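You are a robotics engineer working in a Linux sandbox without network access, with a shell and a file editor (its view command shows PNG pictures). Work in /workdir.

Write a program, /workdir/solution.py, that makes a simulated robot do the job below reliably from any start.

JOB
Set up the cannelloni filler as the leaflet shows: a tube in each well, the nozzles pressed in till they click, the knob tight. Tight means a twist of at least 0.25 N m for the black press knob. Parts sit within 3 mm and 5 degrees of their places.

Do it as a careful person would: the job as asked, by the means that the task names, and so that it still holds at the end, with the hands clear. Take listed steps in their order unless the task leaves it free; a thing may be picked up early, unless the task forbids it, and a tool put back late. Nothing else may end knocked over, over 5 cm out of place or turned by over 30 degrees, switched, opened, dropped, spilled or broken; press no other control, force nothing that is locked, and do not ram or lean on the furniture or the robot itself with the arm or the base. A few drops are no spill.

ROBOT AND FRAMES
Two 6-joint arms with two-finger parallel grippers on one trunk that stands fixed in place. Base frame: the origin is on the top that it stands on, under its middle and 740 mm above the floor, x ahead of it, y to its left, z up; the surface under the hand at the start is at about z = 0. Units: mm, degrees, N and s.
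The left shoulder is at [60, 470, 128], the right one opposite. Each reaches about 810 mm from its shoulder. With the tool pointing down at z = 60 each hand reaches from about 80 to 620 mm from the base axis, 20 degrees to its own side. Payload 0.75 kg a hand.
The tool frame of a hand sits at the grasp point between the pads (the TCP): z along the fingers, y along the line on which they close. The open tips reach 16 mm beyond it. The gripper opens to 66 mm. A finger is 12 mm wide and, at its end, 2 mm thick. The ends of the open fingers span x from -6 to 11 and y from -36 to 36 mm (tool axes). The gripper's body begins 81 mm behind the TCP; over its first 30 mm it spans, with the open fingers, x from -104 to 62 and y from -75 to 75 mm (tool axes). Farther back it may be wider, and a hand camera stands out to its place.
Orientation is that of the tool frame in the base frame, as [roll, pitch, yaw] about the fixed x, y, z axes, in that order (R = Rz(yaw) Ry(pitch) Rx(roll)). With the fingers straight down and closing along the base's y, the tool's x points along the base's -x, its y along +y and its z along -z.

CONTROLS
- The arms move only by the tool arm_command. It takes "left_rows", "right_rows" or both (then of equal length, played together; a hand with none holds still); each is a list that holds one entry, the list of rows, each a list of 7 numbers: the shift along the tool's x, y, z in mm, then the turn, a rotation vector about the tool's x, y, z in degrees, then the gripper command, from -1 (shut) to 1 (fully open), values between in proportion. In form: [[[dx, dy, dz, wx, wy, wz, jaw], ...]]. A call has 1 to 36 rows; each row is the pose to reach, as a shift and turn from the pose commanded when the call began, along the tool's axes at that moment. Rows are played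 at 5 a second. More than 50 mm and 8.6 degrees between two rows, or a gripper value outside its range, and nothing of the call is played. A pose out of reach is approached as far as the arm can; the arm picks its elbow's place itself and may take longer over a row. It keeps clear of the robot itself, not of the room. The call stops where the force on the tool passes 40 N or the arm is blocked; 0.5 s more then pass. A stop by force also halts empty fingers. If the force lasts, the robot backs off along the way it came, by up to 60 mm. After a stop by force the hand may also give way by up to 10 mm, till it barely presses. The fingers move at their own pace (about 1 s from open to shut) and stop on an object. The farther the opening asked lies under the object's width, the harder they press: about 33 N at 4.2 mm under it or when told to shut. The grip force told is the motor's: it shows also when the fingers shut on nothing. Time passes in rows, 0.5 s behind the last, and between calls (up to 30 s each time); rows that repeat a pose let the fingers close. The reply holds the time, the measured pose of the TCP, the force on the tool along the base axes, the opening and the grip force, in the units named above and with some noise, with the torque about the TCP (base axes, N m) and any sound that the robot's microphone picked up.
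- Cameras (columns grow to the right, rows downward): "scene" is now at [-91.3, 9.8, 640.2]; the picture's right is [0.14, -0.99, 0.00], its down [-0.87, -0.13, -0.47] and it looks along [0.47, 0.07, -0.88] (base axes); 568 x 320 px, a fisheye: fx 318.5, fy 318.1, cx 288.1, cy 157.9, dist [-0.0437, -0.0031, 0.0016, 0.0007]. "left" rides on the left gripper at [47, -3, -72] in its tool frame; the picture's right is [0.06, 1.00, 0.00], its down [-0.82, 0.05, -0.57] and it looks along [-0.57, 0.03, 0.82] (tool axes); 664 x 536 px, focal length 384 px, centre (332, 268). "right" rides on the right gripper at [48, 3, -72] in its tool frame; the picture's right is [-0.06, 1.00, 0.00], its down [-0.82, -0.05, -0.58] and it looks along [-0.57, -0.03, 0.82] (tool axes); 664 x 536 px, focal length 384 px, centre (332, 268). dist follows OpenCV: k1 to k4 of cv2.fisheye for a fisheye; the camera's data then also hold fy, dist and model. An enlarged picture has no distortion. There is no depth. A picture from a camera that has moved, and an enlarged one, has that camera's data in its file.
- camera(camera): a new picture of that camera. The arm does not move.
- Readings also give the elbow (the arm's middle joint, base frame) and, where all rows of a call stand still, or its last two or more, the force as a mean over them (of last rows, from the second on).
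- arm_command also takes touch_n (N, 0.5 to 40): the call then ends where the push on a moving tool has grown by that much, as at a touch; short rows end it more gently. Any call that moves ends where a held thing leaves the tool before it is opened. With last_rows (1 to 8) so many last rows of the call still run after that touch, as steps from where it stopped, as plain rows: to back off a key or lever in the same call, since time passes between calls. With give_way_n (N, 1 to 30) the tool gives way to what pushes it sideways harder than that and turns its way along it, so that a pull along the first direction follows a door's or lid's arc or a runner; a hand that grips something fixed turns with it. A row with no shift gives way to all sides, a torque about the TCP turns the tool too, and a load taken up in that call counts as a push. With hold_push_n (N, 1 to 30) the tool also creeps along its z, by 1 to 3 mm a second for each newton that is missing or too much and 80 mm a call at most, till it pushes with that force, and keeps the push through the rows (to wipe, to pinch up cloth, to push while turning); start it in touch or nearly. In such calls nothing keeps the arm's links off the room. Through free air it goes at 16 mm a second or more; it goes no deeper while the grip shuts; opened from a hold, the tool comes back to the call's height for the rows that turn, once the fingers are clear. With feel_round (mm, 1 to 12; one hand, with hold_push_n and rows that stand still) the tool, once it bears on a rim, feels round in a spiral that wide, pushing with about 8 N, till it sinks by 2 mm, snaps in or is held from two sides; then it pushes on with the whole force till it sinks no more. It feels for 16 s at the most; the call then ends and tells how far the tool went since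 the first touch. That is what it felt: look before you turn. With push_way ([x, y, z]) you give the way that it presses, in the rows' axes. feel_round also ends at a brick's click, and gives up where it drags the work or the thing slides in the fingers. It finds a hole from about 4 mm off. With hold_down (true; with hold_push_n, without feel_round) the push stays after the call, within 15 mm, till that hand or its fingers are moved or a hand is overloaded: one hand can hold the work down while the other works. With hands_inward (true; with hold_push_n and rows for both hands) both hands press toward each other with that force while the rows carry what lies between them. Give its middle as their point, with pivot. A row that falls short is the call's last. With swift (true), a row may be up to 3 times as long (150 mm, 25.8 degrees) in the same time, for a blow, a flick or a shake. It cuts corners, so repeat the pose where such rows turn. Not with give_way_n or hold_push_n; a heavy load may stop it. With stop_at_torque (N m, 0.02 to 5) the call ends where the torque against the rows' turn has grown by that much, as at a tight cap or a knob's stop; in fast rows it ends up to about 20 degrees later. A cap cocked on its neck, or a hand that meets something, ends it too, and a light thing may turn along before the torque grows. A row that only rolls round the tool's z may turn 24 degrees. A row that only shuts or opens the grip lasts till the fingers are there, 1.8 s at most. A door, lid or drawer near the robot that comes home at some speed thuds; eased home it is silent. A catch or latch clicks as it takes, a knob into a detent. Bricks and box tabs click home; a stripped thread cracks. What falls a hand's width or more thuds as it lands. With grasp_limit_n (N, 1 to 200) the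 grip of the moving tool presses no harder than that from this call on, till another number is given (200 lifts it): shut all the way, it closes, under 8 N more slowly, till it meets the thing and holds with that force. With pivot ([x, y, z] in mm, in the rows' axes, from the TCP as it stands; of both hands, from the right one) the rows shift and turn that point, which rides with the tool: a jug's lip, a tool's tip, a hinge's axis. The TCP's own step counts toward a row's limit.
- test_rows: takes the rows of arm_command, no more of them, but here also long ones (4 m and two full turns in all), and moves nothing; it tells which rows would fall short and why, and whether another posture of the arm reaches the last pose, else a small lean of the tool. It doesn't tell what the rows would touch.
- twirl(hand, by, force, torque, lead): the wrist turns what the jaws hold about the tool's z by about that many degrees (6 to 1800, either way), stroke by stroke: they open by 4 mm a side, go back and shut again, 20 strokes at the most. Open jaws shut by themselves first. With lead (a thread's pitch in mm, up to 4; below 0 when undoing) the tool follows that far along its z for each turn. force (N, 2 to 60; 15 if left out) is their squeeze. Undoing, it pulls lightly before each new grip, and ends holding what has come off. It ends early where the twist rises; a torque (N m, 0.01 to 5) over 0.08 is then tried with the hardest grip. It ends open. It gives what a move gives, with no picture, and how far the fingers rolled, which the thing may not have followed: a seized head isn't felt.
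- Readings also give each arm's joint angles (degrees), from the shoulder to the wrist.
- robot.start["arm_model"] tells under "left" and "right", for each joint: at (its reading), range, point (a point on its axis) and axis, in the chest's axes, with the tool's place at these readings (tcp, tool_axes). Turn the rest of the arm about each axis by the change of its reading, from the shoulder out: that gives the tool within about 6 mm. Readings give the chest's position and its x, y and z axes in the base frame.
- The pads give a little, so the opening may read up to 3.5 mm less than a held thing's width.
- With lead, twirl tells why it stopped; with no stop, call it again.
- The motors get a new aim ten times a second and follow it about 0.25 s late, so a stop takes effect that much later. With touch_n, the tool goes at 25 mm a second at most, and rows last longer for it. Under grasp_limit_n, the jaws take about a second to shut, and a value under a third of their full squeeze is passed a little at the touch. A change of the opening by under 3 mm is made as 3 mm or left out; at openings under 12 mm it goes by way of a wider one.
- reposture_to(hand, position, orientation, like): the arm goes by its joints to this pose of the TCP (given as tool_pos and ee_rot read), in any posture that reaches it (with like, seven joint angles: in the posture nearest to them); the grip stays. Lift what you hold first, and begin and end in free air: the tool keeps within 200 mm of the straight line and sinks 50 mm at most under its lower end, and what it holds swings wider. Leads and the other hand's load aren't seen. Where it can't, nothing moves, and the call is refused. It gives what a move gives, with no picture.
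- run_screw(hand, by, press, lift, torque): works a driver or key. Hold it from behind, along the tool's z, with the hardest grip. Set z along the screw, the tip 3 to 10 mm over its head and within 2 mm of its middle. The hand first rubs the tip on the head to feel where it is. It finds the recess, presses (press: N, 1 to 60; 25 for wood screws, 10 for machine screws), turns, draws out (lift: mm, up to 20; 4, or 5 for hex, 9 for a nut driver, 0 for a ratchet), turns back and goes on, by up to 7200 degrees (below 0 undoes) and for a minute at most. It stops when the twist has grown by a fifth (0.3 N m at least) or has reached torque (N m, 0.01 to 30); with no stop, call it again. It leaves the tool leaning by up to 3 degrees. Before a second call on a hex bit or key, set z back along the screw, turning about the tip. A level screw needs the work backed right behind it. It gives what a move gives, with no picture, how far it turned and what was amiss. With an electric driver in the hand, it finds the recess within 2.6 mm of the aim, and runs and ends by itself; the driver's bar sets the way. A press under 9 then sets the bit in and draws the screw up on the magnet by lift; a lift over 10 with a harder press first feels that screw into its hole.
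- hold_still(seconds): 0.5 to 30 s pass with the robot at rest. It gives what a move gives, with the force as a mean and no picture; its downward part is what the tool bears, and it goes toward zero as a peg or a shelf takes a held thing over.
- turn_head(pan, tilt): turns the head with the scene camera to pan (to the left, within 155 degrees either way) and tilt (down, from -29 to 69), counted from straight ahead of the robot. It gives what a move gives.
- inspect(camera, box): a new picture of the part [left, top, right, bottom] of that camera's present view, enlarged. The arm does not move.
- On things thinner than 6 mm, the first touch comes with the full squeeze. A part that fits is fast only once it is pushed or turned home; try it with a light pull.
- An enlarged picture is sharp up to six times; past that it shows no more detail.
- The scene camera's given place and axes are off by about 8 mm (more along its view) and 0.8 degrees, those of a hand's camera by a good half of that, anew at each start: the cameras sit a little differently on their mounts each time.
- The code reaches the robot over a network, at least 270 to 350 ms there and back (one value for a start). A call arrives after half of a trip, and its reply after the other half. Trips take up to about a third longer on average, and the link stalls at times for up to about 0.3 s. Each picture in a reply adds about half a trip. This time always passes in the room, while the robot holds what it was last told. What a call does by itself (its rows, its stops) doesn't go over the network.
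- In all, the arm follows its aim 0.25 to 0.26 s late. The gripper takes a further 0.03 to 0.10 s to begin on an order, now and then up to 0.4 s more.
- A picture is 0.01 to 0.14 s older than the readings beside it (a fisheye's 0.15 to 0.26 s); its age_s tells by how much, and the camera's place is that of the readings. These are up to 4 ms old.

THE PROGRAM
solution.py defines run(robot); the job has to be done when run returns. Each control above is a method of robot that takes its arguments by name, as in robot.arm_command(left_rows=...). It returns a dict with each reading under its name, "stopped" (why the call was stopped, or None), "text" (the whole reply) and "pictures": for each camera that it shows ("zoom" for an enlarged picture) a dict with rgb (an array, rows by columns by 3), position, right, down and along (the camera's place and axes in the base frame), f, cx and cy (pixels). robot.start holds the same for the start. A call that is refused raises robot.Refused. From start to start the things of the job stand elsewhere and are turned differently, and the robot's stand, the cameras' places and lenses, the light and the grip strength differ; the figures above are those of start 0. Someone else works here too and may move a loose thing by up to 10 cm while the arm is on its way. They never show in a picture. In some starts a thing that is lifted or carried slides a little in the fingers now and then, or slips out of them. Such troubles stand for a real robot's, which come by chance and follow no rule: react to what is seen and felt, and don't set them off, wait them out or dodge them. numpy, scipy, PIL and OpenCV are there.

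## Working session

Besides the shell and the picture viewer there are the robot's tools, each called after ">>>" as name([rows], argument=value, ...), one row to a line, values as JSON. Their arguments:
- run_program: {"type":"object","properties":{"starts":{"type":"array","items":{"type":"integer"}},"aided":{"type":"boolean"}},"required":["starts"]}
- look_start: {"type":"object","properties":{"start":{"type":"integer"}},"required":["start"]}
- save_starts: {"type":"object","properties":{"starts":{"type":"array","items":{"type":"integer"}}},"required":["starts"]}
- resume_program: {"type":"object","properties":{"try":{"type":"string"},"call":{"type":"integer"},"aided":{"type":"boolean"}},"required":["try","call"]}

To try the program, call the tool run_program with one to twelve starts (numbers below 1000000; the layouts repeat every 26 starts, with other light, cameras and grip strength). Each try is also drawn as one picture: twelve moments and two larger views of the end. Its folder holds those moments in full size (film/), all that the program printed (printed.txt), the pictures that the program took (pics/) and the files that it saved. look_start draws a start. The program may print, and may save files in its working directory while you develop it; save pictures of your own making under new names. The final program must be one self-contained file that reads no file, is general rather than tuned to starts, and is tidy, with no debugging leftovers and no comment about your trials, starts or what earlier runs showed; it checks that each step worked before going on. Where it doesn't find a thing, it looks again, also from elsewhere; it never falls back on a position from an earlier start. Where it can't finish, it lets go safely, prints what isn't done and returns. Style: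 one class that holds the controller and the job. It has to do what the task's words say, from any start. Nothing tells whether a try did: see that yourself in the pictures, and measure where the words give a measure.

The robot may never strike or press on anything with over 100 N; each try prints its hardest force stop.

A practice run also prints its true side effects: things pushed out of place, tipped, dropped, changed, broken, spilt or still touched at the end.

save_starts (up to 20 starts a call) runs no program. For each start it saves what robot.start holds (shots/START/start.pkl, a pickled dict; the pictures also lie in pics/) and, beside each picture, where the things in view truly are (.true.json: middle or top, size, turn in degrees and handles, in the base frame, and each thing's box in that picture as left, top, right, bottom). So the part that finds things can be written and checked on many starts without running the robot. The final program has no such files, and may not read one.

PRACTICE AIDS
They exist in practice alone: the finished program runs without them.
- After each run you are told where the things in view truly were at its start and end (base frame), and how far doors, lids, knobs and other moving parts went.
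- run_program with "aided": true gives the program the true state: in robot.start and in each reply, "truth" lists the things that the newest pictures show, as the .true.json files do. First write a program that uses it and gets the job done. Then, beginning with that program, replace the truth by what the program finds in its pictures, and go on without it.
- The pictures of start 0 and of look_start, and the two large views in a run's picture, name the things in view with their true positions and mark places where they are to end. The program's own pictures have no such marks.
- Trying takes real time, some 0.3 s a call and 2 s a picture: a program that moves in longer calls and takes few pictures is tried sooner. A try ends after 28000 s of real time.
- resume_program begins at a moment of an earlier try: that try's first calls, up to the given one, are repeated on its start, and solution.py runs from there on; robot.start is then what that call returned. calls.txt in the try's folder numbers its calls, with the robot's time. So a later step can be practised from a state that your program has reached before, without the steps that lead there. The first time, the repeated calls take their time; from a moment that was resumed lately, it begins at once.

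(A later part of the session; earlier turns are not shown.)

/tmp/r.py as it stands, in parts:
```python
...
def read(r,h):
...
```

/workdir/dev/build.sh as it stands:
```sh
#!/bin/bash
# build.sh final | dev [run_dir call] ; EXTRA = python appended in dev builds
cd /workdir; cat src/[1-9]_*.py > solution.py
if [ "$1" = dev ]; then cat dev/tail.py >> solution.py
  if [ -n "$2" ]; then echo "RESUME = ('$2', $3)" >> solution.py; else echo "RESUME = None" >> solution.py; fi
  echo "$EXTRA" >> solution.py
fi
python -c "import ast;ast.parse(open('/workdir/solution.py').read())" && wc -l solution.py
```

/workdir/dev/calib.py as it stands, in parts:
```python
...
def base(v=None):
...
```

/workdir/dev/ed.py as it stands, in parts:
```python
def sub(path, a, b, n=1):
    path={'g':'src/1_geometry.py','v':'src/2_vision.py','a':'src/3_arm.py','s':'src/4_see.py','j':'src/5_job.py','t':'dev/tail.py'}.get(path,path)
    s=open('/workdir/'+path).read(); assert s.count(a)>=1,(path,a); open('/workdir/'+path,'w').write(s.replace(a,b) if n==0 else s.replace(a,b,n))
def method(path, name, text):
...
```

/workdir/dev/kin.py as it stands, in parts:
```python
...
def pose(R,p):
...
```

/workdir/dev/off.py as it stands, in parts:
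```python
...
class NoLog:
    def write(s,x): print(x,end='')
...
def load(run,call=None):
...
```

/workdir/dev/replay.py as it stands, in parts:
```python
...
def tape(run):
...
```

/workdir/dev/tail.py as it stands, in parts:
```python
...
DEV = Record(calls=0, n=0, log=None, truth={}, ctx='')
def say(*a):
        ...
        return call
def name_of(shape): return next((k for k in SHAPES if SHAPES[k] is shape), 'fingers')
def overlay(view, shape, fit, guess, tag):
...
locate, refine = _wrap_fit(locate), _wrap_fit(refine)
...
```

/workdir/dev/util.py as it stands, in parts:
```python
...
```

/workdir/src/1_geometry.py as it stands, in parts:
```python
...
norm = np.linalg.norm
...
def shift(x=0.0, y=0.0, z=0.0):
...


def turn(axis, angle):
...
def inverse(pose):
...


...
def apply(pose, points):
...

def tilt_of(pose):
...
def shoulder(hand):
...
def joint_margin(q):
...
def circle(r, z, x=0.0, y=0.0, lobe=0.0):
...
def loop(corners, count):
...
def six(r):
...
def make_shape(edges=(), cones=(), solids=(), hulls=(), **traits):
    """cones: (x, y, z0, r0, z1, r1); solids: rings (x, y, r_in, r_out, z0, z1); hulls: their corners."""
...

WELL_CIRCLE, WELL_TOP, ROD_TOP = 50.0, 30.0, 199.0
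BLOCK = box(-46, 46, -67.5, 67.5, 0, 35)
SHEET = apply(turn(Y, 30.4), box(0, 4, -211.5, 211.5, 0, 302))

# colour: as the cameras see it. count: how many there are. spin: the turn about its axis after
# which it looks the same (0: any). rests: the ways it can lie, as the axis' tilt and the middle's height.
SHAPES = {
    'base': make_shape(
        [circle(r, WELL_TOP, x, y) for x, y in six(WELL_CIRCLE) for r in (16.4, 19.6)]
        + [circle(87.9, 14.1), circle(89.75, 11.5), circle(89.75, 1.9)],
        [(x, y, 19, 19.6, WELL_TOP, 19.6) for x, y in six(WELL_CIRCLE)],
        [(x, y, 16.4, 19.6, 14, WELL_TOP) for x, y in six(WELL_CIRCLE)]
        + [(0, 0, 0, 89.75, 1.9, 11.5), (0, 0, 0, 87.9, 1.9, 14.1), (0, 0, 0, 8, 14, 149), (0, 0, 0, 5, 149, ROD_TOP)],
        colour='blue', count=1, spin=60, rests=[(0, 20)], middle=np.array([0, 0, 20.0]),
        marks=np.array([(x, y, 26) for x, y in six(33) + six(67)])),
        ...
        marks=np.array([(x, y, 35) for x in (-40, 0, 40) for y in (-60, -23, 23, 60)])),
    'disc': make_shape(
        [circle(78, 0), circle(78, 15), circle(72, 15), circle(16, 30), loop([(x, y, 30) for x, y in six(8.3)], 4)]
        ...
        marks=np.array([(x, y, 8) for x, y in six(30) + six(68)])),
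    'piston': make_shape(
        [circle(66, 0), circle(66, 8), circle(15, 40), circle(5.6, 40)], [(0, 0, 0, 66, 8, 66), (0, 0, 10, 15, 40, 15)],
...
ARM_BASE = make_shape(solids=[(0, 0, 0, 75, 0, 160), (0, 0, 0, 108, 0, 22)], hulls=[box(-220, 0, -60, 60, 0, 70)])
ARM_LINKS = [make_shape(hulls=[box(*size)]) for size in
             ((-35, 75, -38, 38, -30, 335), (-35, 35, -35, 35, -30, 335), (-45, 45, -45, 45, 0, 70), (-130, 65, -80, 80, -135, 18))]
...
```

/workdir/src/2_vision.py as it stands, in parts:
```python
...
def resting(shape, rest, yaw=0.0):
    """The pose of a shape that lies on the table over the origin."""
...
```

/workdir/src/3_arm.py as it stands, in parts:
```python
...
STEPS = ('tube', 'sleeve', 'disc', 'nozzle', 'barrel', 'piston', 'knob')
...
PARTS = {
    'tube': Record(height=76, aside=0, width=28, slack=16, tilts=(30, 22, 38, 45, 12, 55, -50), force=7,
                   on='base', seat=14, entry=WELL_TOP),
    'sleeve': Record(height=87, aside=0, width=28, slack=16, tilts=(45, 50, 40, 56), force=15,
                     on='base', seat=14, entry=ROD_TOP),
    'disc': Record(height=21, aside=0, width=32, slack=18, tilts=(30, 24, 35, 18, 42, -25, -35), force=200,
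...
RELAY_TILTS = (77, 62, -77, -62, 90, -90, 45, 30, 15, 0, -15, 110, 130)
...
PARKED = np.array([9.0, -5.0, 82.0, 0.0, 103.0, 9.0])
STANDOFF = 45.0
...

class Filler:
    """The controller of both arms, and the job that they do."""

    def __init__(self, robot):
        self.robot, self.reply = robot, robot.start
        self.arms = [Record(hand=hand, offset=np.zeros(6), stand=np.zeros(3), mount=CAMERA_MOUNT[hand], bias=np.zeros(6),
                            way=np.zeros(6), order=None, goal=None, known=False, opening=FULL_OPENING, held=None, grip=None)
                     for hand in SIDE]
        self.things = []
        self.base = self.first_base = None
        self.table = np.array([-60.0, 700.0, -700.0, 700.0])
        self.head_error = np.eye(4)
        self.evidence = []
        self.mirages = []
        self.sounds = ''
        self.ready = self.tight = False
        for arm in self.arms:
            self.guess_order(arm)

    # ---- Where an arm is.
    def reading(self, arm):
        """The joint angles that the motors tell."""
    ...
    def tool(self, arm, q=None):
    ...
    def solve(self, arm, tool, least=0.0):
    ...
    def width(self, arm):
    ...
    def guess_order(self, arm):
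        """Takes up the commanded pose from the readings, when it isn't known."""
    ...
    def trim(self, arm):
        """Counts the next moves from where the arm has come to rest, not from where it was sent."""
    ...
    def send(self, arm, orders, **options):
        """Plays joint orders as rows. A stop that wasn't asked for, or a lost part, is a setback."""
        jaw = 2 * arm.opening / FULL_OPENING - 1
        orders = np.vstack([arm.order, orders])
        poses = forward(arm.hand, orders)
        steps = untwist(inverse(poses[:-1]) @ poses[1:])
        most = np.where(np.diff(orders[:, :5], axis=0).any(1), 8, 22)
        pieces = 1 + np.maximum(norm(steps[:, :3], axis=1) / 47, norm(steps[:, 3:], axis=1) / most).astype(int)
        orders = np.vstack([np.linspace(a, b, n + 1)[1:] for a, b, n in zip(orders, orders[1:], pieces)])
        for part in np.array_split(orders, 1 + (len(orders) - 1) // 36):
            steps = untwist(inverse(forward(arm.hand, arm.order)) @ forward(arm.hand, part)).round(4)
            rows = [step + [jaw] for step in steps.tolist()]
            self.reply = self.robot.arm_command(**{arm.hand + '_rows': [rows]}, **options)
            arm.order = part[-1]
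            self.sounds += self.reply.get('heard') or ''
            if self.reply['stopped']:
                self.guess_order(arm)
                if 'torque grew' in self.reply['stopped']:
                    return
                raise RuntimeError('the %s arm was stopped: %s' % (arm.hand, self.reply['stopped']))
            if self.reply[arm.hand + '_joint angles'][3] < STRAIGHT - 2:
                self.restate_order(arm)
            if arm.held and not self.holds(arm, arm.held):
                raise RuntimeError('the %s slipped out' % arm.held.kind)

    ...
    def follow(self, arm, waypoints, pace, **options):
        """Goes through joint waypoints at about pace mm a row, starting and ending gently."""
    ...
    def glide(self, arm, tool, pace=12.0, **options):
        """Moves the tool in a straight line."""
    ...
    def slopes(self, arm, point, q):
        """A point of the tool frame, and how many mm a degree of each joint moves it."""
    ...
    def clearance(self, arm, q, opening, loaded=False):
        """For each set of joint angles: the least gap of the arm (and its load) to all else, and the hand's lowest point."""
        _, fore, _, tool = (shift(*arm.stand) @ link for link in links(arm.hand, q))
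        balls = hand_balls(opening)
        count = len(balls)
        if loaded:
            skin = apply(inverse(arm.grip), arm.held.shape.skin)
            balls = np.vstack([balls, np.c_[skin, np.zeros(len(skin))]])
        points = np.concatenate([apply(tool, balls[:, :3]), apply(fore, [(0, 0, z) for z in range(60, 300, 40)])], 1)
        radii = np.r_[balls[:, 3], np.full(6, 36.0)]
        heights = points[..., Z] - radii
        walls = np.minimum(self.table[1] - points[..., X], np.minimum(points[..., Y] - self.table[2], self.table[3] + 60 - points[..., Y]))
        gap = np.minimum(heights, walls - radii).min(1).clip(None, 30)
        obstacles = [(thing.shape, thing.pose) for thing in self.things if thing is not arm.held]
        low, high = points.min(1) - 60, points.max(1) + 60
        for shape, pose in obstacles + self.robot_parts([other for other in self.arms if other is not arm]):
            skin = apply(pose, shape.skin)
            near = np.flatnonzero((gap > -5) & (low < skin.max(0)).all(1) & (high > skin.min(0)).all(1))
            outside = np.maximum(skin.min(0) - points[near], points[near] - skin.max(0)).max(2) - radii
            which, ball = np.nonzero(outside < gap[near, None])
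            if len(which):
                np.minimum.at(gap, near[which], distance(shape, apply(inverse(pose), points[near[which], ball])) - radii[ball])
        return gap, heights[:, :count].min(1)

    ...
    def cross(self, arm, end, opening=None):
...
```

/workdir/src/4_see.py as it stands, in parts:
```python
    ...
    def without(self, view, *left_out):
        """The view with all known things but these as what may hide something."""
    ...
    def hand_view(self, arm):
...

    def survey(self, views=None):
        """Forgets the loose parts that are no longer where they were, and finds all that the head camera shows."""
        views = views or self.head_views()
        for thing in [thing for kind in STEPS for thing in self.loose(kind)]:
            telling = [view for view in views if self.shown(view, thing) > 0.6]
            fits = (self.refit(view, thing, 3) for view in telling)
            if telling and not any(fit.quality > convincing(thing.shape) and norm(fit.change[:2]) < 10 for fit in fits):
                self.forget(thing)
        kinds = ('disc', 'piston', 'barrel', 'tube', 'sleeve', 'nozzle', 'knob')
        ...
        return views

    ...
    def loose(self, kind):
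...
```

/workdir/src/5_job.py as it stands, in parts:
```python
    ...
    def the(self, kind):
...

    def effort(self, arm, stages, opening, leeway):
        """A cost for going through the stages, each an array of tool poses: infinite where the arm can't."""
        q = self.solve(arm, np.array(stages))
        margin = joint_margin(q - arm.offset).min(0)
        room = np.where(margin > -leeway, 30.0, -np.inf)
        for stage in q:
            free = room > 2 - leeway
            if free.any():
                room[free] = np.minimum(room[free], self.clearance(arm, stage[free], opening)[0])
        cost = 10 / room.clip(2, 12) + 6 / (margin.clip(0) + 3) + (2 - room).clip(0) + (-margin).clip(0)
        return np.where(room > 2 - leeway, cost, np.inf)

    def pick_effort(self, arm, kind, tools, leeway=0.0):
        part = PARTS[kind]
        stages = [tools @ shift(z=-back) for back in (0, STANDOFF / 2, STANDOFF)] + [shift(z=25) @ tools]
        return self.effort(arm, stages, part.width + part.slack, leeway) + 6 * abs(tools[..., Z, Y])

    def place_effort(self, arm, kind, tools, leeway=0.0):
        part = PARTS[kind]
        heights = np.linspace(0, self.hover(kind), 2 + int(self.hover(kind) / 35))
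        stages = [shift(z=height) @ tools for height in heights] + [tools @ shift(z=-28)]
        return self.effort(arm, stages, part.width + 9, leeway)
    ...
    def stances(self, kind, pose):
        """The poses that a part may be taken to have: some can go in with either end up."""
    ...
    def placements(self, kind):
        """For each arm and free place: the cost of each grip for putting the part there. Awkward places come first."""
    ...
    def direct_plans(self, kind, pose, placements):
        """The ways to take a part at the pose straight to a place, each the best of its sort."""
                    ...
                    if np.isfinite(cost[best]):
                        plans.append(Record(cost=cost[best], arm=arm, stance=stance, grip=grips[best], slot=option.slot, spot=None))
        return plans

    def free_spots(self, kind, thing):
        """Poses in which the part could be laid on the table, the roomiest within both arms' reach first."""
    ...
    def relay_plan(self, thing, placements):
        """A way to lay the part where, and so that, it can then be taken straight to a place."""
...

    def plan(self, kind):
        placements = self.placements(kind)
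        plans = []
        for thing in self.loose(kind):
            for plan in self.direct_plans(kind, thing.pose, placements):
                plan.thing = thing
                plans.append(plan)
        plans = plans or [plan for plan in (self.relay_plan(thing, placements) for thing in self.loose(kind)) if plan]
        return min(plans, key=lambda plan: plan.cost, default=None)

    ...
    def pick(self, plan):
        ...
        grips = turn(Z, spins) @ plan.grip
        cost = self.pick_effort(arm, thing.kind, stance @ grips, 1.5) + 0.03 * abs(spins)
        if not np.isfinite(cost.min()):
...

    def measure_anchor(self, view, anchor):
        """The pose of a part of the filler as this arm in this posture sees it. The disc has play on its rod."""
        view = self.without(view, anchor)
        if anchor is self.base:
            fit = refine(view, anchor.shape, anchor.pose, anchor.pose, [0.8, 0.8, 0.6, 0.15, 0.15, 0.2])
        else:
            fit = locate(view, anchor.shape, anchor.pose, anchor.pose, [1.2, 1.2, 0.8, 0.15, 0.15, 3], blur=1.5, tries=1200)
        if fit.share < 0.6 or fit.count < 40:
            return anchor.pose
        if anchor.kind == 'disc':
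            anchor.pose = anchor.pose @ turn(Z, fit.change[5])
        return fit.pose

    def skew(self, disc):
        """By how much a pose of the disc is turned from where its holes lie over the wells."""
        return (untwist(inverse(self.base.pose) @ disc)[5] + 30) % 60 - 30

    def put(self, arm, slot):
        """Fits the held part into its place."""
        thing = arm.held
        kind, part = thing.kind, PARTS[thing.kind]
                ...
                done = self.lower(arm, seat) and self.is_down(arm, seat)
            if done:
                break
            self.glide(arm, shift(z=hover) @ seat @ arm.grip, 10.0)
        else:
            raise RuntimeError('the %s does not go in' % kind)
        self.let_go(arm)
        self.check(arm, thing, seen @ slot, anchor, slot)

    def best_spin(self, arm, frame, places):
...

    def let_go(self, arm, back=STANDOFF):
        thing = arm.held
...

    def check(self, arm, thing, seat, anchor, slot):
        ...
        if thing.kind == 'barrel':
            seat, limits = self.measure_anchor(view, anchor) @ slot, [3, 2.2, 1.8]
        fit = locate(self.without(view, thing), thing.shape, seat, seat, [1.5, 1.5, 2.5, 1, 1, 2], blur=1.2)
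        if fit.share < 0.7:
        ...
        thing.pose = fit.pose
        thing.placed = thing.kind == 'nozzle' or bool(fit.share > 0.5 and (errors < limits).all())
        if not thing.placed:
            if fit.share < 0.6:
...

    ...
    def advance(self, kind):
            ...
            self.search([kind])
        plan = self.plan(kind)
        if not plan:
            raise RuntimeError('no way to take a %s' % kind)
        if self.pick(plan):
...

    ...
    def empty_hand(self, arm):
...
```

```bash
cd /workdir && python - <<'E'
import sys; sys.path.insert(0,'dev')
from ed import *
# keep-off zone round the shoulders
sub('g','''ARM_LINKS = [''','''SHOULDER_ZONE = make_shape(solids=[(0, 0, 0, 102, 75, 215)])  # the robot keeps its hands out of it
ARM_LINKS = [''')
sub('a','''        obstacles = [(thing.shape, thing.pose) for thing in self.things if thing is not arm.held]
''','''        obstacles = [(thing.shape, thing.pose) for thing in self.things if thing is not arm.held]
        obstacles.append((SHOULDER_ZONE, shift(*shoulder(arm.hand)[:2])))
''')
sub('a','''                raise RuntimeError('the %s arm was stopped: %s' % (arm.hand, self.reply['stopped']))
''','''                raise RuntimeError('the %s arm was stopped: %s' % (arm.hand, self.reply['stopped']))
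            if 'out of reach' in self.reply['text']:
                self.guess_order(arm)
                raise RuntimeError('the %s arm does not reach so far' % arm.hand)
''')
method('a','wiggle','''
    def wiggle(self, arm, point, size=3.5):
        """Takes a point of the tool frame to and fro on the level. It doesn't circle, which would turn the parts below."""
        phases = np.radians(np.arange(0, 361, 10))[:, None]
        path = np.tile(arm.goal, (len(phases), 1))
        path[:, :3] += size * np.sin([2, 3] * phases) @ inverse(self.slopes(arm, point, arm.goal)[1][:3])[:2]
        path[:, 2] = path[:, 2].clip(16 + arm.offset[2])
        self.follow(arm, path, 2.5)
''')
# the disc with its nozzles
sub('g','''WELL_CIRCLE, WELL_TOP, ROD_TOP = 50.0, 30.0, 199.0
''','''WELL_CIRCLE, WELL_TOP, ROD_TOP = 50.0, 30.0, 199.0


def nozzle_disc(filled=(), rim=True, **traits):
    """The disc with nozzles in the holes of these numbers. Behind the barrel its rim doesn't show."""
    edges = [circle(16, 30), loop([(x, y, 30) for x, y in six(8.3)], 4)] + rim * [circle(78, 0), circle(78, 15), circle(72, 15)]
    solids = [(0, 0, 7.2, 78, 0, 8), (0, 0, 72, 78, 0, 15), (0, 0, 7.2, 16, 0, 30)]
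    for number, (x, y) in enumerate(six(WELL_CIRCLE)):
        edges += [circle(12, 22, x, y), circle(8.3, 23, x, y)] if number in filled else [circle(8.35, 8, x, y)]
        solids += [(x, y, 8.3, 12, 8, 22.5)] * (number in filled)
    return make_shape(edges, rim * [(0, 0, 0, 78, 15, 78)], solids, **traits)


''')
s=open('src/1_geometry.py').read()
a=s.index("    'disc': make_shape("); b=s.index("    'piston': make_shape(")
s=s[:a]+"""    'disc': nozzle_disc(colour='pale', count=1, spin=60, rests=[(0, 15)], marks=np.array([(x, y, 8) for x, y in six(30) + six(68)])),
"""+s[b:]
open('src/1_geometry.py','w').write(s)
method('j','measure_anchor','''
    def measure_anchor(self, view, anchor):
        """The pose of a part of the filler as this arm in this posture sees it."""
        if anchor.kind == 'disc':
            return self.measure_disc(view)
        sigma = [0.8, 0.8, 0.6, 0.15, 0.15, 0.2] if anchor is self.base else [1.2, 1.2, 0.8, 0.15, 0.15, 0.2]
        fit = refine(self.without(view, anchor), anchor.shape, anchor.pose, anchor.pose, sigma)
        return fit.pose if fit.share > 0.6 and fit.count > 40 else anchor.pose

    def measure_disc(self, view, rim=True):
        """As measure_anchor. The disc has play on its rod, so its turn is taken up for good."""
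        disc, nozzles = self.the('disc'), [thing for thing in self.things if thing.kind == 'nozzle' and thing.placed]
        holes = apply(disc.pose, np.c_[six(WELL_CIRCLE), np.zeros(6)])
        shape = nozzle_disc([norm(holes - nozzle.pose[:3, 3], axis=1).argmin() for nozzle in nozzles], rim)
        fit = locate(self.without(view, disc, *nozzles), shape, disc.pose, disc.pose, [1.2, 1.2, 1, 0.2, 0.2, 3], blur=1.5, tries=1200)
        if fit.share < 0.6 or fit.count < 40:
            return disc.pose
        disc.pose = disc.pose @ turn(Z, fit.change[5])
        return fit.pose
''')
sub('j','''            if done:
                break
            self.glide(arm, shift(z=hover) @ seat @ arm.grip, 10.0)
        else:
            raise RuntimeError('the %s does not go in' % kind)
''','''            if done:
                break
            self.glide(arm, shift(z=hover) @ seat @ arm.grip, 10.0)
        else:
            raise RuntimeError('the %s does not go in' % kind)
        if kind == 'barrel':
            self.square(arm)
''')
sub('j','''    def let_go(self, arm, back=STANDOFF):''','''    def square(self, arm):
        """Turns the disc by the held, seated barrel till its nozzles stand over the wells."""
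        for _ in range(5):
            disc = self.measure_disc(self.hand_view(arm), rim=False)
            if abs(self.skew(disc)) < 1.1:
                break
            self.trim(arm)
            self.glide(arm, disc @ turn(Z, -self.skew(disc)) @ shift(z=-1) @ inverse(disc) @ self.tool(arm), 3.0)

    def let_go(self, arm, back=STANDOFF):''')
sub('j','''            seat, limits = self.measure_anchor(view, anchor) @ slot, [3, 2.2, 1.8]
''','''            seat, limits = self.measure_disc(view, rim=False) @ slot, [3, 2.2, 1.8]
''')
E
bash dev/build.sh dev; cat > /tmp/t6.py <<'E'
import sys; sys.path[:0]=['/workdir/dev']
from off import *
import os; os.makedirs('/tmp/o/ov',exist_ok=True); os.chdir('/tmp/o')
print=solution._print
for run,ck,calls in (('022_start0',None,(404,410,414,427,432,436)),('022_start5',None,(407,414,418)),('022_start3',393,(402,411,417,423))):
    cks=sorted(int(p.split('/')[-1][:-4]) for p in glob.glob('/workdir/runs/%s/ck/*'%run))
    for call in calls:
        job=load(run,max(c for c in cks if c<call)); T=tape(run); next(T)
        for n,nm,k,r in T:
            if n==call: pic=r; break
            if 'left_tool_pos' in r: job.reply=r
        arm=[a for a in job.arms if a.hand==k['camera']][0]; job.robot=Record(camera=lambda **k:pic)
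        job.things=[t for t in job.things if t.kind!='barrel' and (t.placed or t.kind!='nozzle')]
        view=job.hand_view(arm); DEV.calls=call
        tr={x['name'].split()[-1]:x for x in pic['truth']}
        seated='barrel' in tr and tr['barrel']['centre'][2]<150 and tr['barrel']['centre'][2]>100
        d=job.measure_disc(view,not seated); print(run,call,'skew %.1f'%job.skew(d),'true',tr['disc']['yaw']%60-30)
        if seated and job.width(arm)>60:
            seat=d@shift(z=8); locate(job.without(view),SHAPES['barrel'],seat,seat,[1.5,1.5,2.5,1,1,2],blur=1.2)
job=load('022_start7',256); p=job.plan('nozzle'); print(p.arm.hand,p.cost,p.thing.pose[:3,3],180-tilt_of(p.grip),p.slot is None,(p.stance@p.grip).round(2))
E
python /tmp/t6.py
```

```text
1697 solution.pyTraceback (most recent call last):
  File "/tmp/t6.py", line 17, in <module>
    d=job.measure_disc(view,not seated); print(run,call,'skew %.1f'%job.skew(d),'true',tr['disc']['yaw']%60-30)
  File "/workdir/solution.py", line 1275, in measure_disc
    fit = locate(self.without(view, disc, *nozzles), shape, disc.pose, disc.pose, [1.2, 1.2, 1, 0.2, 0.2, 3], blur=1.5, tries=1200)
  File "/workdir/solution.py", line 1641, in g
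    if who not in ('<genexpr>', 'sightings', 'locate') and not (who == 'refit' and view.rgb.shape[0] == 568): overlay(view, shape, fit, guess, who)
                                                                                                              ~~~~~~~^^^^^^^^^^^^^^^^^^^^^^^^^^^^^^
  File "/workdir/solution.py", line 1637, in overlay
    say('  fit', tag, name_of(shape), 'share %.2f n %d' % (fit.share, fit.count), fit.change)
    ~~~^^^^^^^^^^^^^^^^^^^^^^^^^^^^^^^^^^^^^^^^^^^^^^^^^^^^^^^^^^^^^^^^^^^^^^^^^^^^^^^^^^^^^^
  File "/workdir/solution.py", line 1613, in say
    DEV.log.write('%3d %s\n' % (DEV.calls, ' '.join(str(x) for x in a))); DEV.log.flush()
    ~~~~~~~~~~~~~^^^^^^^^^^^^^^^^^^^^^^^^^^^^^^^^^^^^^^^^^^^^^^^^^^^^^^^
  File "/workdir/dev/off.py", line 7, in write
    def write(s,x): print(x,end='')
                    ~~~~~^^^^^^^^^^
TypeError: print() got an unexpected keyword argument 'end'
```

```bash
cd /workdir && python - <<'E'
import sys; sys.path.insert(0,'dev')
from ed import *
method('j','measure_anchor','''
    def measure_anchor(self, view, anchor):
        """The pose of a part of the filler as this arm in this posture sees it."""
        if anchor.kind == 'disc':
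            return self.measure_disc(view)
        view = self.without(view, anchor)
        if anchor is self.base:
            fit = refine(view, anchor.shape, anchor.pose, anchor.pose, [0.8, 0.8, 0.6, 0.15, 0.15, 0.2])
        else:
            fit = locate(view, anchor.shape, anchor.pose, anchor.pose, [1.2, 1.2, 0.8, 0.15, 0.15, 3], blur=1.5, tries=1200)
        return fit.pose if fit.share > 0.6 and fit.count > 40 else anchor.pose
''')
sub('t',"if SHAPES[k] is shape), 'fingers')","if SHAPES[k] is shape), 'fingers' if shape.hulls else 'disc')")
E
sed -i 's/def write(s,x): print(x,end=.*/def write(s,x): sys.stdout.write(x)/' dev/off.py; bash dev/build.sh dev; python /tmp/t6.py
```

```text
1700 solution.py
404   fit measure_disc disc share 0.92 n 319 [-0.7 -1.1 -0.2  0.2  0.1 -2.9]
022_start0 404 skew -1.0 true -1.0
410   fit measure_disc disc share 0.94 n 83 [-0.8 -0.7 -0.7  0.  -0.1  0.1]
022_start0 410 skew 2.0 true 2.0
414   fit measure_disc disc share 0.97 n 298 [ 0.3 -1.5  0.1  0.1 -0.  -0.1]
022_start0 414 skew 1.8 true 2.0
414   fit <module> barrel share 0.86 n 160 [ 0.2  0.9  1.1  1.   0.8 -0. ]
427   fit measure_disc disc share 0.91 n 326 [-1.  -0.8  0.2  0.1  0.1 -3.5]
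022_start0 427 skew 1.3 true 1.0
432   fit measure_disc disc share 0.98 n 91 [-0.4 -0.3 -0.6 -0.1  0.  -0.8]
022_start0 432 skew 4.1 true 4.0
436   fit measure_disc disc share 0.94 n 282 [-0.3 -1.1 -0.4  0.  -0.1 -0.8]
022_start0 436 skew 4.0 true 4.0
436   fit <module> barrel share 0.90 n 156 [ 0.9  1.3  1.   0.4  1.1 -0. ]
407   fit measure_disc disc share 0.87 n 349 [-0.1 -0.5 -0.6  0.  -0.  -0.3]
022_start5 407 skew 0.2 true 0.0
414   fit measure_disc disc share 0.96 n 97 [-0.1 -0.4 -0.3 -0.  -0.2  2.7]
022_start5 414 skew 3.2 true 3.0
418   fit measure_disc disc share 0.98 n 290 [-0.3 -0.6 -0.6  0.   0.   2.9]
022_start5 418 skew 3.4 true 4.0
418   fit <module> barrel share 0.97 n 141 [-0.3 -0.4  0.8  0.4 -1.2  0. ]
402   fit measure_disc disc share 0.89 n 222 [-0.5  1.6 -0.7 -0.2  0.2 -0.1]
022_start3 402 skew 3.7 true 4.0
411   fit measure_disc disc share 0.86 n 192 [-0.6  1.3 -1.  -0.1  0.1 -0.8]
022_start3 411 skew 3.0 true 3.0
417   fit measure_disc disc share 0.88 n 199 [-0.3  1.6 -0.9 -0.1  0.1 -1.4]
022_start3 417 skew 2.3 true 2.0
423   fit measure_disc disc share 0.90 n 198 [-0.6  1.8 -1.6 -0.1  0.1 -4.9]
022_start3 423 skew -1.2 true -1.0
left 13.804294712580983 [245.1  56.4   4.6] 89.99999999999999 True [[  1.   -0.    0.2 277.4]
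 [  0.   -1.   -0.2  59. ]
 [  0.2   0.2  -1.   24.2]
 [  0.    0.    0.    1. ]]
```

```bash
cd /workdir && ls dev shots | head -80; cat > /tmp/t7.py <<'E'
import sys; sys.path[:0]=['/workdir/dev']
from off import *
print=solution._print
job=load('022_start7',256)
pl=job.placements('nozzle')
for t in job.loose('nozzle'):
    d=job.direct_plans('nozzle',t.pose,pl); p=job.relay_plan(t,pl)
    print(t.pose[:3,3],t.pose[:3,2],len(d),p and (p.arm.hand,p.cost,180-tilt_of(p.grip),tilt_of(p.stance@p.grip)))
E
python /tmp/t7.py
```

```text
dev:
__pycache__
base.pkl
build.sh
calib.py
cases.py
ed.py
fing.py
fish.py
fitk.py
geo.py
gripcases.py
kin.py
lg.sh
off.py
ov.py
replay.py
show.py
sliptest.py
stiff.py
t.py
t2.py
tail.py
util.py
v5.pkl
yaw.py

shots:
0
1
10
11
12
2
3
4
5
6
7
8
9
[245.1  56.4   4.6] [1.  0.  0.2] 0 ('left', np.float64(13.804294712580983), np.float64(89.99999999999999), np.float64(163.67778020450933))
[  89.5 -310.7    5.5] [-0.8 -0.6  0.2] 0 ('right', np.float64(14.256189286396086), np.float64(110.00000000000001), np.float64(147.02776414655395))
[482.8 -53.5   4.1] [-0.7  0.7  0.2] 0 None
```

```bash
cd /workdir && grep -E "SURVEY|PLAN noz" runs/022_start7/log.txt | cut -c1-400 | head -12; cat >> /tmp/t7.py <<'E'
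t=job.loose('nozzle')[2]
grips,pen=job.grips('nozzle',RELAY_TILTS)
for arm in job.arms:
    c=job.pick_effort(arm,'nozzle',t.pose@grips); print(arm.hand,np.isfinite(c).sum(1),c.min(1))
    for leeway in (2,5): c=job.pick_effort(arm,'nozzle',t.pose@grips,leeway); print('  ',leeway,np.isfinite(c).sum(1))
print([s[:2,3] for s in job.free_spots('nozzle',t)[::8]])
E
python /tmp/t7.py
```

```text
  8 SURVEY bas[336 -85  19] lea[557 -90   1] blo[ 275 -283   18] dis[574 257  16] pis[ 455 -284   20] bar[ 352 -476   27] tub[208 230  45] tub[211  63  45] tub[419 286  45] tub[188 331  45] tub[382  60  45] tub[225 281  45] sle[450 112  48] noz[ 207 -122   10] noz[275  54  10] noz[479 -43  10] noz[  80 -319   10] noz[ 491 -147   10] noz[ 518 -460   10] kno[ 585 -409    9]
 35 SURVEY bas[328 -83  20] lea[547 -87   1] blo[ 269 -284   18] dis[560 260  15] pis[ 449 -283   20] bar[ 347 -478   28] tub[197 232  45] tub[202  64  45] tub[407 289  45] tub[176 333  45] tub[214 284  45] tub[372  62  45] sle[440 115  48] noz[ 199 -122   10] noz[266  56  10] noz[  73 -324   10] noz[469 -40  10] noz[ 483 -145   10] noz[ 513 -460   10] kno[ 579 -407    9]
194 PLAN nozzle 0.3s ('right', array([ 510.9, -438.7,    5.5]), 'tilt 33', 'cost 7.2', 'slot', array([ 25. , -43.3, -20. ]))
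218 PLAN nozzle 0.3s ('right', array([ 220. , -118.8,    5.4]), 'tilt 39', 'cost 8.5', 'slot', array([ 50.,   0., -20.]))
237 PLAN nozzle 0.3s ('right', array([ 473.4, -126.2,    5.5]), 'tilt 52', 'cost 9.6', 'slot', array([-25. , -43.3, -20. ]))
256 PLAN nozzle 0.8s ('right', array([  89.5, -310.7,    5.5]), 'tilt 90', 'cost 12.3', 'RELAY', array([125.2, -14.8,   5.5]))
266 SURVEY bas[328 -83  20] lea[547 -87   1] blo[ 269 -284   18] pis[ 449 -283   20] bar[ 347 -478   28] noz[266  57   9] noz[  74 -320   10] noz[467 -39   9] kno[ 579 -407    9]
266 PLAN nozzle 0.8s ('right', array([  90.8, -307.1,    5.4]), 'tilt 90', 'cost 11.5', 'RELAY', array([125.2, -14.8,   5.5]))
276 SURVEY bas[328 -83  20] lea[547 -87   1] blo[ 269 -284   18] pis[ 449 -283   20] bar[ 347 -478   28] noz[266  57   9] noz[  75 -320   10] noz[467 -39   9] kno[ 579 -407    9]
276 PLAN nozzle 0.7s ('right', array([  91.2, -307.5,    5.2]), 'tilt 90', 'cost 11.5', 'RELAY', array([125.2, -14.8,   5.5]))
286 SURVEY bas[328 -83  20] lea[547 -87   1] blo[ 269 -284   18] pis[ 449 -283   20] bar[ 347 -478   28] noz[266  57   9] noz[  74 -320   10] noz[467 -39   9] kno[ 579 -407    9]
286 PLAN nozzle 0.8s ('right', array([  91. , -307.1,    4.9]), 'tilt 90', 'cost 11.5', 'RELAY', array([125.2, -14.8,   5.5]))
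[245.1  56.4   4.6] [1.  0.  0.2] 0 ('left', np.float64(13.804294712580983), np.float64(89.99999999999999), np.float64(163.67778020450933))
[  89.5 -310.7    5.5] [-0.8 -0.6  0.2] 0 ('right', np.float64(14.256189286396086), np.float64(110.00000000000001), np.float64(147.02776414655395))
[482.8 -53.5   4.1] [-0.7  0.7  0.2] 0 None
left [0 0 0 0 0 0 0 0 0 0 0 0 0] [inf inf inf inf inf inf inf inf inf inf inf inf inf]
   2 [0 0 0 0 0 0 0 0 0 0 0 0 0]
   5 [0 2 0 0 0 0 1 0 0 0 0 0 0]
right [0 0 0 0 0 0 0 0 0 0 0 0 0] [inf inf inf inf inf inf inf inf inf inf inf inf inf]
   2 [0 0 0 0 0 0 0 0 0 0 0 0 0]
   5 [0 0 0 0 0 0 0 0 0 0 0 0 0]
[array([119.1,   0. ]), array([119.1,  60. ]), array([119.1, -60. ]), array([ 89.1, 120. ]), array([  89.1, -120. ]), array([149.1, 120. ]), array([179.1,   0. ]), array([209.1, 150. ]), array([359.1,  90. ]), array([ 89.1, 180. ]), array([  89.1, -180. ]), array([419.1,  60. ]), array([149.1, 180. ]), array([269.1, 150. ])]
```

View /workdir/runs/022_start7/film/10_557s.png

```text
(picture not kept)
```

```bash
cd /workdir && python - <<'E'
import json,glob
for s in range(13):
    T=json.load(open(glob.glob('shots/%d/pics/*scene*.true.json'%s)[0]))
    T=T if isinstance(T,list) else T.get('things',T)
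    print(s,' '.join('%s(%d,%d)'%(t['name'].split()[-1][:3],*t['centre'][:2]) for t in T if 'tube' not in t['name']))
E
ls -d runs/*/ck | head -50
```

```text
0 sle(163,-34) dis(412,295) bar(286,-401) pis(435,-215) noz(108,-78) noz(486,-81) noz(483,-431) noz(554,-361) noz(303,-271) noz(181,-185)
1 sle(467,-11) dis(418,157) bar(303,-600) pis(413,-285) noz(164,10) noz(162,-381) noz(80,-199) noz(356,-413) noz(131,-136) noz(136,-203)
2 sle(486,53) dis(471,255) pis(441,-236) noz(107,11) noz(194,-41) noz(156,64) noz(150,-113) noz(463,-114) noz(97,-192) kno(112,-248)
3 sle(227,189) dis(425,149) bar(271,-490) pis(409,-282) noz(142,-204) noz(515,-459) noz(162,-286) noz(477,12) noz(295,67) noz(543,-342)
4 sle(265,400) dis(445,245) bar(295,-464) pis(431,-262) noz(177,130) noz(135,-184) noz(386,-126) noz(157,-107) noz(459,51) noz(500,-57)
5 sle(502,308) dis(421,172) bar(430,-573) pis(412,-295) noz(79,-320) noz(93,-260) noz(172,-153) noz(387,38) noz(145,-317) noz(154,-229)
6 sle(418,125) dis(492,279) bar(320,-525) pis(443,-277) noz(85,-247) noz(259,48) noz(189,-114) noz(463,-104) noz(136,-332) noz(469,-442)
7 sle(438,106) dis(560,250) bar(341,-482) pis(444,-290) noz(466,-49) noz(69,-326) noz(508,-467) noz(479,-153) noz(196,-127) noz(264,49)
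8 sle(272,190) dis(433,234) bar(236,-397) pis(443,-174) noz(124,-31) noz(484,14) noz(480,-293) noz(168,-126) noz(390,-298) noz(378,-383)
9 sle(148,146) dis(407,322) bar(251,-502) pis(384,-248) noz(36,-303) noz(245,-363) noz(117,-350) noz(89,-100) noz(431,-6) noz(288,-227)
10 sle(167,-179) dis(416,210) bar(236,-539) pis(446,-273) noz(301,-409) noz(271,33) noz(16,-249) noz(147,-251) noz(334,-254) noz(112,-128)
11 sle(128,194) dis(458,248) bar(242,-520) pis(406,-271) noz(360,-488) noz(467,-112) noz(95,-285) noz(135,-47) noz(420,-557) noz(574,-361)
12 sle(312,241) dis(482,259) bar(250,-526) pis(405,-292) noz(102,-166) noz(204,35) noz(57,-333) noz(189,-326) noz(114,-280) noz(84,-107)
runs/010_start0/ck
runs/010_start10/ck
runs/011_start0/ck
runs/012_start0/ck
runs/012_start10/ck
runs/013_start0/ck
runs/013_start10/ck
runs/013_start3/ck
runs/013_start5/ck
runs/014_start0/ck
runs/014_start10/ck
runs/014_start3/ck
runs/014_start5/ck
runs/015_start0/ck
runs/015_start10/ck
runs/015_start3/ck
runs/015_start5/ck
runs/016_start10/ck
runs/017_start10/ck
runs/018_start10/ck
runs/019_start10/ck
runs/020_start0/ck
runs/021_start0/ck
runs/022_start0/ck
runs/022_start3/ck
runs/022_start5/ck
runs/022_start7/ck
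```

```bash
cd /workdir && cat > /tmp/t8.py <<'E'
import sys; sys.path[:0]=['/workdir/dev']
from off import *
from util import sheet
print=solution._print
job=load('022_start7',256)
fixed=[t for t in job.things if t.placed or t.kind in ('base','leaflet')]
bare=[t for t in job.things if t.kind in ('base','leaflet')]
sh=SHAPES['nozzle']; grips,pen=job.grips('nozzle',RELAY_TILTS)
xs=np.arange(400,531,20); ys=np.arange(-200,81,40)
for name,things,leeway in (('bare',bare,0),('disc',fixed,0),('disc lee5',fixed,5)):
    job.things=things; print(name)
    for x in xs:
        row=[]
        for y in ys:
            if np.hypot(x-328,y+83)<105: row.append('.'); continue
            n=0
            for yaw in range(0,360,45):
                p=shift(x,y)@resting(sh,sh.rests[0],yaw)
                g=p@grips; g=g[abs(g[...,Z,Y])<.6]; g=g[g[:,Z,Z]<0]
                n+=any(np.isfinite(job.pick_effort(a,'nozzle',g,leeway)).any() for a in job.arms[::-1])
            row.append(str(n))
        print(x,' '.join(row))
E
time python /tmp/t8.py
```

```text
bare
400 8 3 . . . 4 8 8
420 8 8 . . . 8 8 8
440 8 8 7 5 8 8 8 8
460 8 8 8 8 8 8 8 8
480 8 8 8 8 8 8 8 8
500 8 8 8 8 8 8 8 8
520 8 8 8 8 8 8 8 7
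disc
400 8 3 . . . 2 8 8
420 8 5 . . . 6 8 8
440 8 8 3 1 2 8 8 8
460 8 8 7 5 6 8 8 8
480 8 8 8 7 6 8 8 8
500 8 8 8 8 7 8 8 8
520 8 8 8 7 6 8 8 7
disc lee5
400 8 8 . . . 8 8 8
420 8 8 . . . 8 8 8
440 8 8 8 6 8 8 8 8
460 8 8 8 8 8 8 8 8
480 8 8 8 8 8 8 8 8
500 8 8 8 8 8 8 8 8
520 8 8 8 8 8 8 8 8
real	0m15.193s
user	0m15.209s
sys	0m0.184s
```

```bash
cd /workdir && grep -l "left the tool" runs/*/log.txt | while read f; do echo $f; grep -B3 -A2 "left the tool" $f | head -8 | sed -E 's/ dq \[[^]]*\]//; s/  +/ /g' | cut -c1-200; done
```

```text
runs/014_start5/log.txt
 40 pick/glide l 4 pad [499.9 326.2 103.5] err [ 1.1 1.8 -0.4] F [1.6 0.7 2.3] w 44.0 0.1
 41 pick/glide l 6 pad [501.3 306.5 86.3] err [-0.8 0.1 0.9] F [ 1.1 -0.5 3. ] w 44.0 0.2
 42 pick/set_jaws l 3 pad [501.6 305.3 85.6] err [ 0.3 -1.2 -0.7] F [-0.2 0.4 2.2] w 27.1 12.8
 43 TEXT arm_command stopped in row 6 (left hand): the held thing left the tool; the commanded pose is now the measured one stopped in row 6 (left hand): the held thing left the tool; the commanded po
 43 pick/glide l 6 pad [500. 304.1 112.2] err [0. 0. 0.] F [ 0.9 -0.2 0.1] w 0.0 2.6
 43 Traceback (most recent call last):
--
 ~~~~~~~~~~~~^^^^^^^^^^^^^^^^^^
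runs/018_start10/log.txt
292 fit measure_grip knob share 0.30 n 31 [-0.1 -0.1 0.5 -0.2 0.2 -0.4]
292 fit measure_grip knob share 0.58 n 60 [-1.6 -0.5 3.6 -0.6 -5.2 -6. ]
292 fit measure_grip knob share 0.77 n 80 [ -2.3 -0.6 5.3 -1.9 -7.1 -12.1]
293 TEXT arm_command stopped in row 4 (right hand): the held thing left the tool; the commanded pose is now the measured one stopped in row 4 (right hand): the held thing left the tool; the commanded 
293 travel/cross r 30 pad [322.8 -91.5 233.3] err [0. 0. 0.] F [1.6 3. 2.8] w 0.0 0.2
293 SETBACK Setback: the right arm was stopped: stopped in row 4 (right hand): the held thing left the tool; the commanded pose is now the measured one.
293 RECOVER Setback: the right arm was stopped: stopped in row 4 (right hand): the held thing left the tool; the commanded pose is now the measured one.
294 park/cross r 11 pad [ 382.3 -420.5 288.2] err [ 1. 1.1 -1. ] F [6.4 0.6 4.1] w 0.0 3.3
```

```bash
cd /workdir && python - <<'E'
import sys; sys.path.insert(0,'dev')
from ed import *
sub('a','''        self.mirages = []
''','''        self.mirages = []
        self.snags = []
''')
method('j','slots','''
    def seats(self, kind):
        """The places of a kind of part, in the base's frame."""
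        return [shift(x, y, PARTS[kind].seat) for x, y in (six(WELL_CIRCLE) if SHAPES[kind].count == 6 else [(0, 0)])]

    def slots(self, kind):
        """The thing that the kind of part is fitted to, and the free places in its frame."""
        anchor = self.the(PARTS[kind].on)
        places = shift(z=-PARTS[anchor.kind].seat if anchor.kind in PARTS else 0) @ self.seats(kind)
        taken = [thing.pose[:2, 3] for thing in self.things if thing.kind == kind and thing.placed]
        return anchor, [place for place in places if all(norm((anchor.pose @ place)[:2, 3] - spot) > 20 for spot in taken)]
''')
method('j','effort','''
    def effort(self, arm, stages, opening, leeway):
        """A cost for going through the stages, each an array of tool poses: infinite where the arm can't."""
        q = self.solve(arm, np.array(stages))
        margin, dread = joint_margin(q - arm.offset).min(0), self.dread(arm, stages[0])
        room = np.where((margin > -leeway) & (dread < 2.2), 30.0, -np.inf)
        for stage in q:
            free = room > 2 - leeway
            if free.any():
                room[free] = np.minimum(room[free], self.clearance(arm, stage[free], opening)[0])
        cost = 10 / room.clip(2, 12) + 6 / (margin.clip(0) + 3) + (2 - room).clip(0) + (-margin).clip(0) + 3 * dread
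        return np.where(room > 2 - leeway, cost, np.inf)

    def dread(self, arm, tools):
        """About how many setbacks the arm has had with its tool in such a pose."""
        count = np.zeros(tools.shape[:-2])
        for snag in [pose for which, pose in self.snags if which is arm]:
            alike = np.exp(((tools[..., :3, :3] * snag[:3, :3]).sum((-1, -2)) - 3) / 0.2)
            count += alike * (norm(tools[..., :2, 3] - snag[:2, 3], axis=-1) < 40)
        return count
''')
method('j','relay_plan','''
    def relay_picks(self, thing, leeway=0.0):
        """The costs of all grips that would serve to move a part, for each arm and stance that has one."""
        kind = thing.kind
        grips, penalty = self.grips(kind, RELAY_TILTS if tilt_of(thing.pose) > 45 else PARTS[kind].tilts + (20, 0))
        picks = [Record(arm=arm, stance=stance, grips=grips, leeway=leeway,
                        cost=self.pick_effort(arm, kind, stance @ grips, leeway) + penalty / 3)
                 for arm in self.arms for stance in self.stances(kind, thing.pose)]
        return [pick for pick in picks if np.isfinite(pick.cost).any()]

    def relay_plan(self, thing, picks, placements):
        """A way to lay the part where, and so that, it can then be taken straight to a place."""
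        kind, home = thing.kind, thing.pose
        plans = []
        for spot in self.free_spots(kind, thing) if picks else []:
            thing.pose = spot
            onward = min((plan.cost for plan in self.direct_plans(kind, spot, placements)), default=np.inf)
            for pick in picks if np.isfinite(onward) else []:
                cost = pick.cost + self.pick_effort(pick.arm, kind, spot @ pick.grips).min(1, keepdims=True) + onward
                best = np.unravel_index(cost.argmin(), cost.shape)
                if np.isfinite(cost[best]):
                    plans.append(Record(cost=cost[best], arm=pick.arm, stance=pick.stance, grip=pick.grips[best],
                                        leeway=pick.leeway, thing=thing, slot=None, spot=spot))
            if len(plans) >= 6:
                break
        thing.pose = home
        return cheapest(plans)

    def early_plan(self, kind):
        """A way to move a later part out of a corner that the growing filler would close."""
        present, plans = self.things, []
        for later in STEPS[STEPS.index(kind) + 1:]:
            built = [Record(kind=earlier, shape=SHAPES[earlier], pose=self.base.pose @ seat, placed=True)
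                     for earlier in STEPS[:STEPS.index(later)] for seat in self.seats(earlier)]
            for thing in self.loose(later):
                near = norm(thing.pose[:2, 3] - self.base.pose[:2, 3]) < 190 + thing.shape.radius
                picks = self.relay_picks(thing) if near else []
                if picks:
                    self.things = built + present
                    now, then = (min((pick.cost.min() for pick in some), default=np.inf) for some in (picks, self.relay_picks(thing)))
                    if then > now + 2.5:
                        plans.append(self.relay_plan(thing, picks, self.placements(later)))
                    self.things = present
        return cheapest(plans)
''')
method('j','plan','''
    def plan(self, kind):
        """The best way to get on with a kind of part: straight to a place, else by way of the table, else with less room."""
        placements, loose = self.placements(kind), self.loose(kind)
        plan = cheapest(Record(thing=thing, **vars(plan)) for thing in loose for plan in self.direct_plans(kind, thing.pose, placements))
        for leeway in (0, 2.5, 5):
            plan = plan or cheapest(self.relay_plan(thing, self.relay_picks(thing, leeway), placements) for thing in loose)
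        return plan
''')
sub('j','''plans.append(Record(cost=cost[best], arm=arm, stance=stance, grip=grips[best], slot=option.slot, spot=None))''',
 '''plans.append(Record(cost=cost[best], arm=arm, stance=stance, grip=grips[best], leeway=0.0, slot=option.slot))''')
sub('j','''self.pick_effort(arm, thing.kind, stance @ grips, 1.5) + 0.03''','''self.pick_effort(arm, thing.kind, stance @ grips, plan.leeway + 1.5) + 0.03''')
sub('a','''class Filler:''','''def cheapest(plans):
    return min(filter(None, plans), key=lambda plan: plan.cost, default=None)


class Filler:''')
sub('j','''        plan = self.plan(kind)
        if not plan:
            raise''','''        plan = self.early_plan(kind) or self.plan(kind)
        if not plan:
            self.snags = []
            raise''')
sub('j','''        for arm in self.arms:
            self.empty_hand(arm)
        if self.ready:''','''        self.snags += [(arm, self.tool(arm)) for arm in self.arms if not self.parked(arm)]
        for arm in self.arms:
            self.empty_hand(arm)
        if self.ready:''')
method('a','park','''
    def parked(self, arm):
        return abs(self.reading(arm) - PARKED).max() < 3

    def park(self, arm):
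        if not self.parked(arm):
            self.cross(arm, PARKED + arm.offset)
''')
sub('j','''            seat, limits = self.measure_disc(view, rim=False) @ slot, [3, 2.2, 1.8]
''','''            seat, limits = self.measure_disc(view, rim=False) @ slot, [3, 2.6, 2]
''')
sub('j','''        thing.placed = thing.kind == 'nozzle' or bool(fit.share > 0.5 and (errors < limits).all())
''','''        square = thing.kind != 'barrel' or abs(self.skew(seat)) < 2.5
        thing.placed = thing.kind == 'nozzle' or bool(fit.share > 0.5 and (errors < limits).all() and square)
''')
sub('t','''    def survey(self, views=None):''','''    def early_plan(self, kind):
        t = time.process_time(); p = super().early_plan(kind)
        if p: say('EARLY', p.thing.kind, '%.1fs' % (time.process_time() - t), p.arm.hand, p.thing.pose[:3, 3], 'tilt %.0f' % (180 - tilt_of(p.grip)), 'cost %.1f' % p.cost, p.spot[:3, 3])
        return p
    def survey(self, views=None):''')
E
bash dev/build.sh dev; cat > /tmp/t9.py <<'E'
import sys,time; sys.path[:0]=['/workdir/dev']
from off import *
print=solution._print
for run in ('022_start0','022_start3','022_start5','022_start7'):
    cks=sorted(int(p.split('/')[-1][:-4]) for p in glob.glob('/workdir/runs/%s/ck/*'%run))
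    job=load(run,cks[1]); t=time.time(); p=job.early_plan('tube')
    print(run,cks[1],'%.1f'%(time.time()-t),p and (p.thing.kind,p.thing.pose[:3,3],p.arm.hand,p.cost,p.spot[:3,3]))
job=load('022_start7',256); job.things=[t for t in job.things if t.placed or t.kind!='nozzle' or t.pose[0,3]>400]
p=job.plan('nozzle'); print(p.leeway,p.cost,p.arm.hand,job.solve(p.arm,p.stance@p.grip),job.clearance(p.arm,job.solve(p.arm,p.stance@p.grip)[None],38))
E
python /tmp/t9.py
```

```text
1747 solution.py
022_start0 37 0.6 None
022_start3 36 0.7 None
022_start5 36 1.0 ('nozzle', array([408.2,  33.4,   5.5]), 'left', np.float64(12.504979690616004), array([110. ,  -9.1,   5.5]))
022_start7 35 1.8 ('nozzle', array([244.8,  56.5,   5.4]), 'left', np.float64(12.709688065276614), array([154.8, -15.2,   5.5]))
5 19.316634023706115 left [46.  54.8 43.8 18.3 65.5  5.1] (array([-0.5]), array([0.2]))
```

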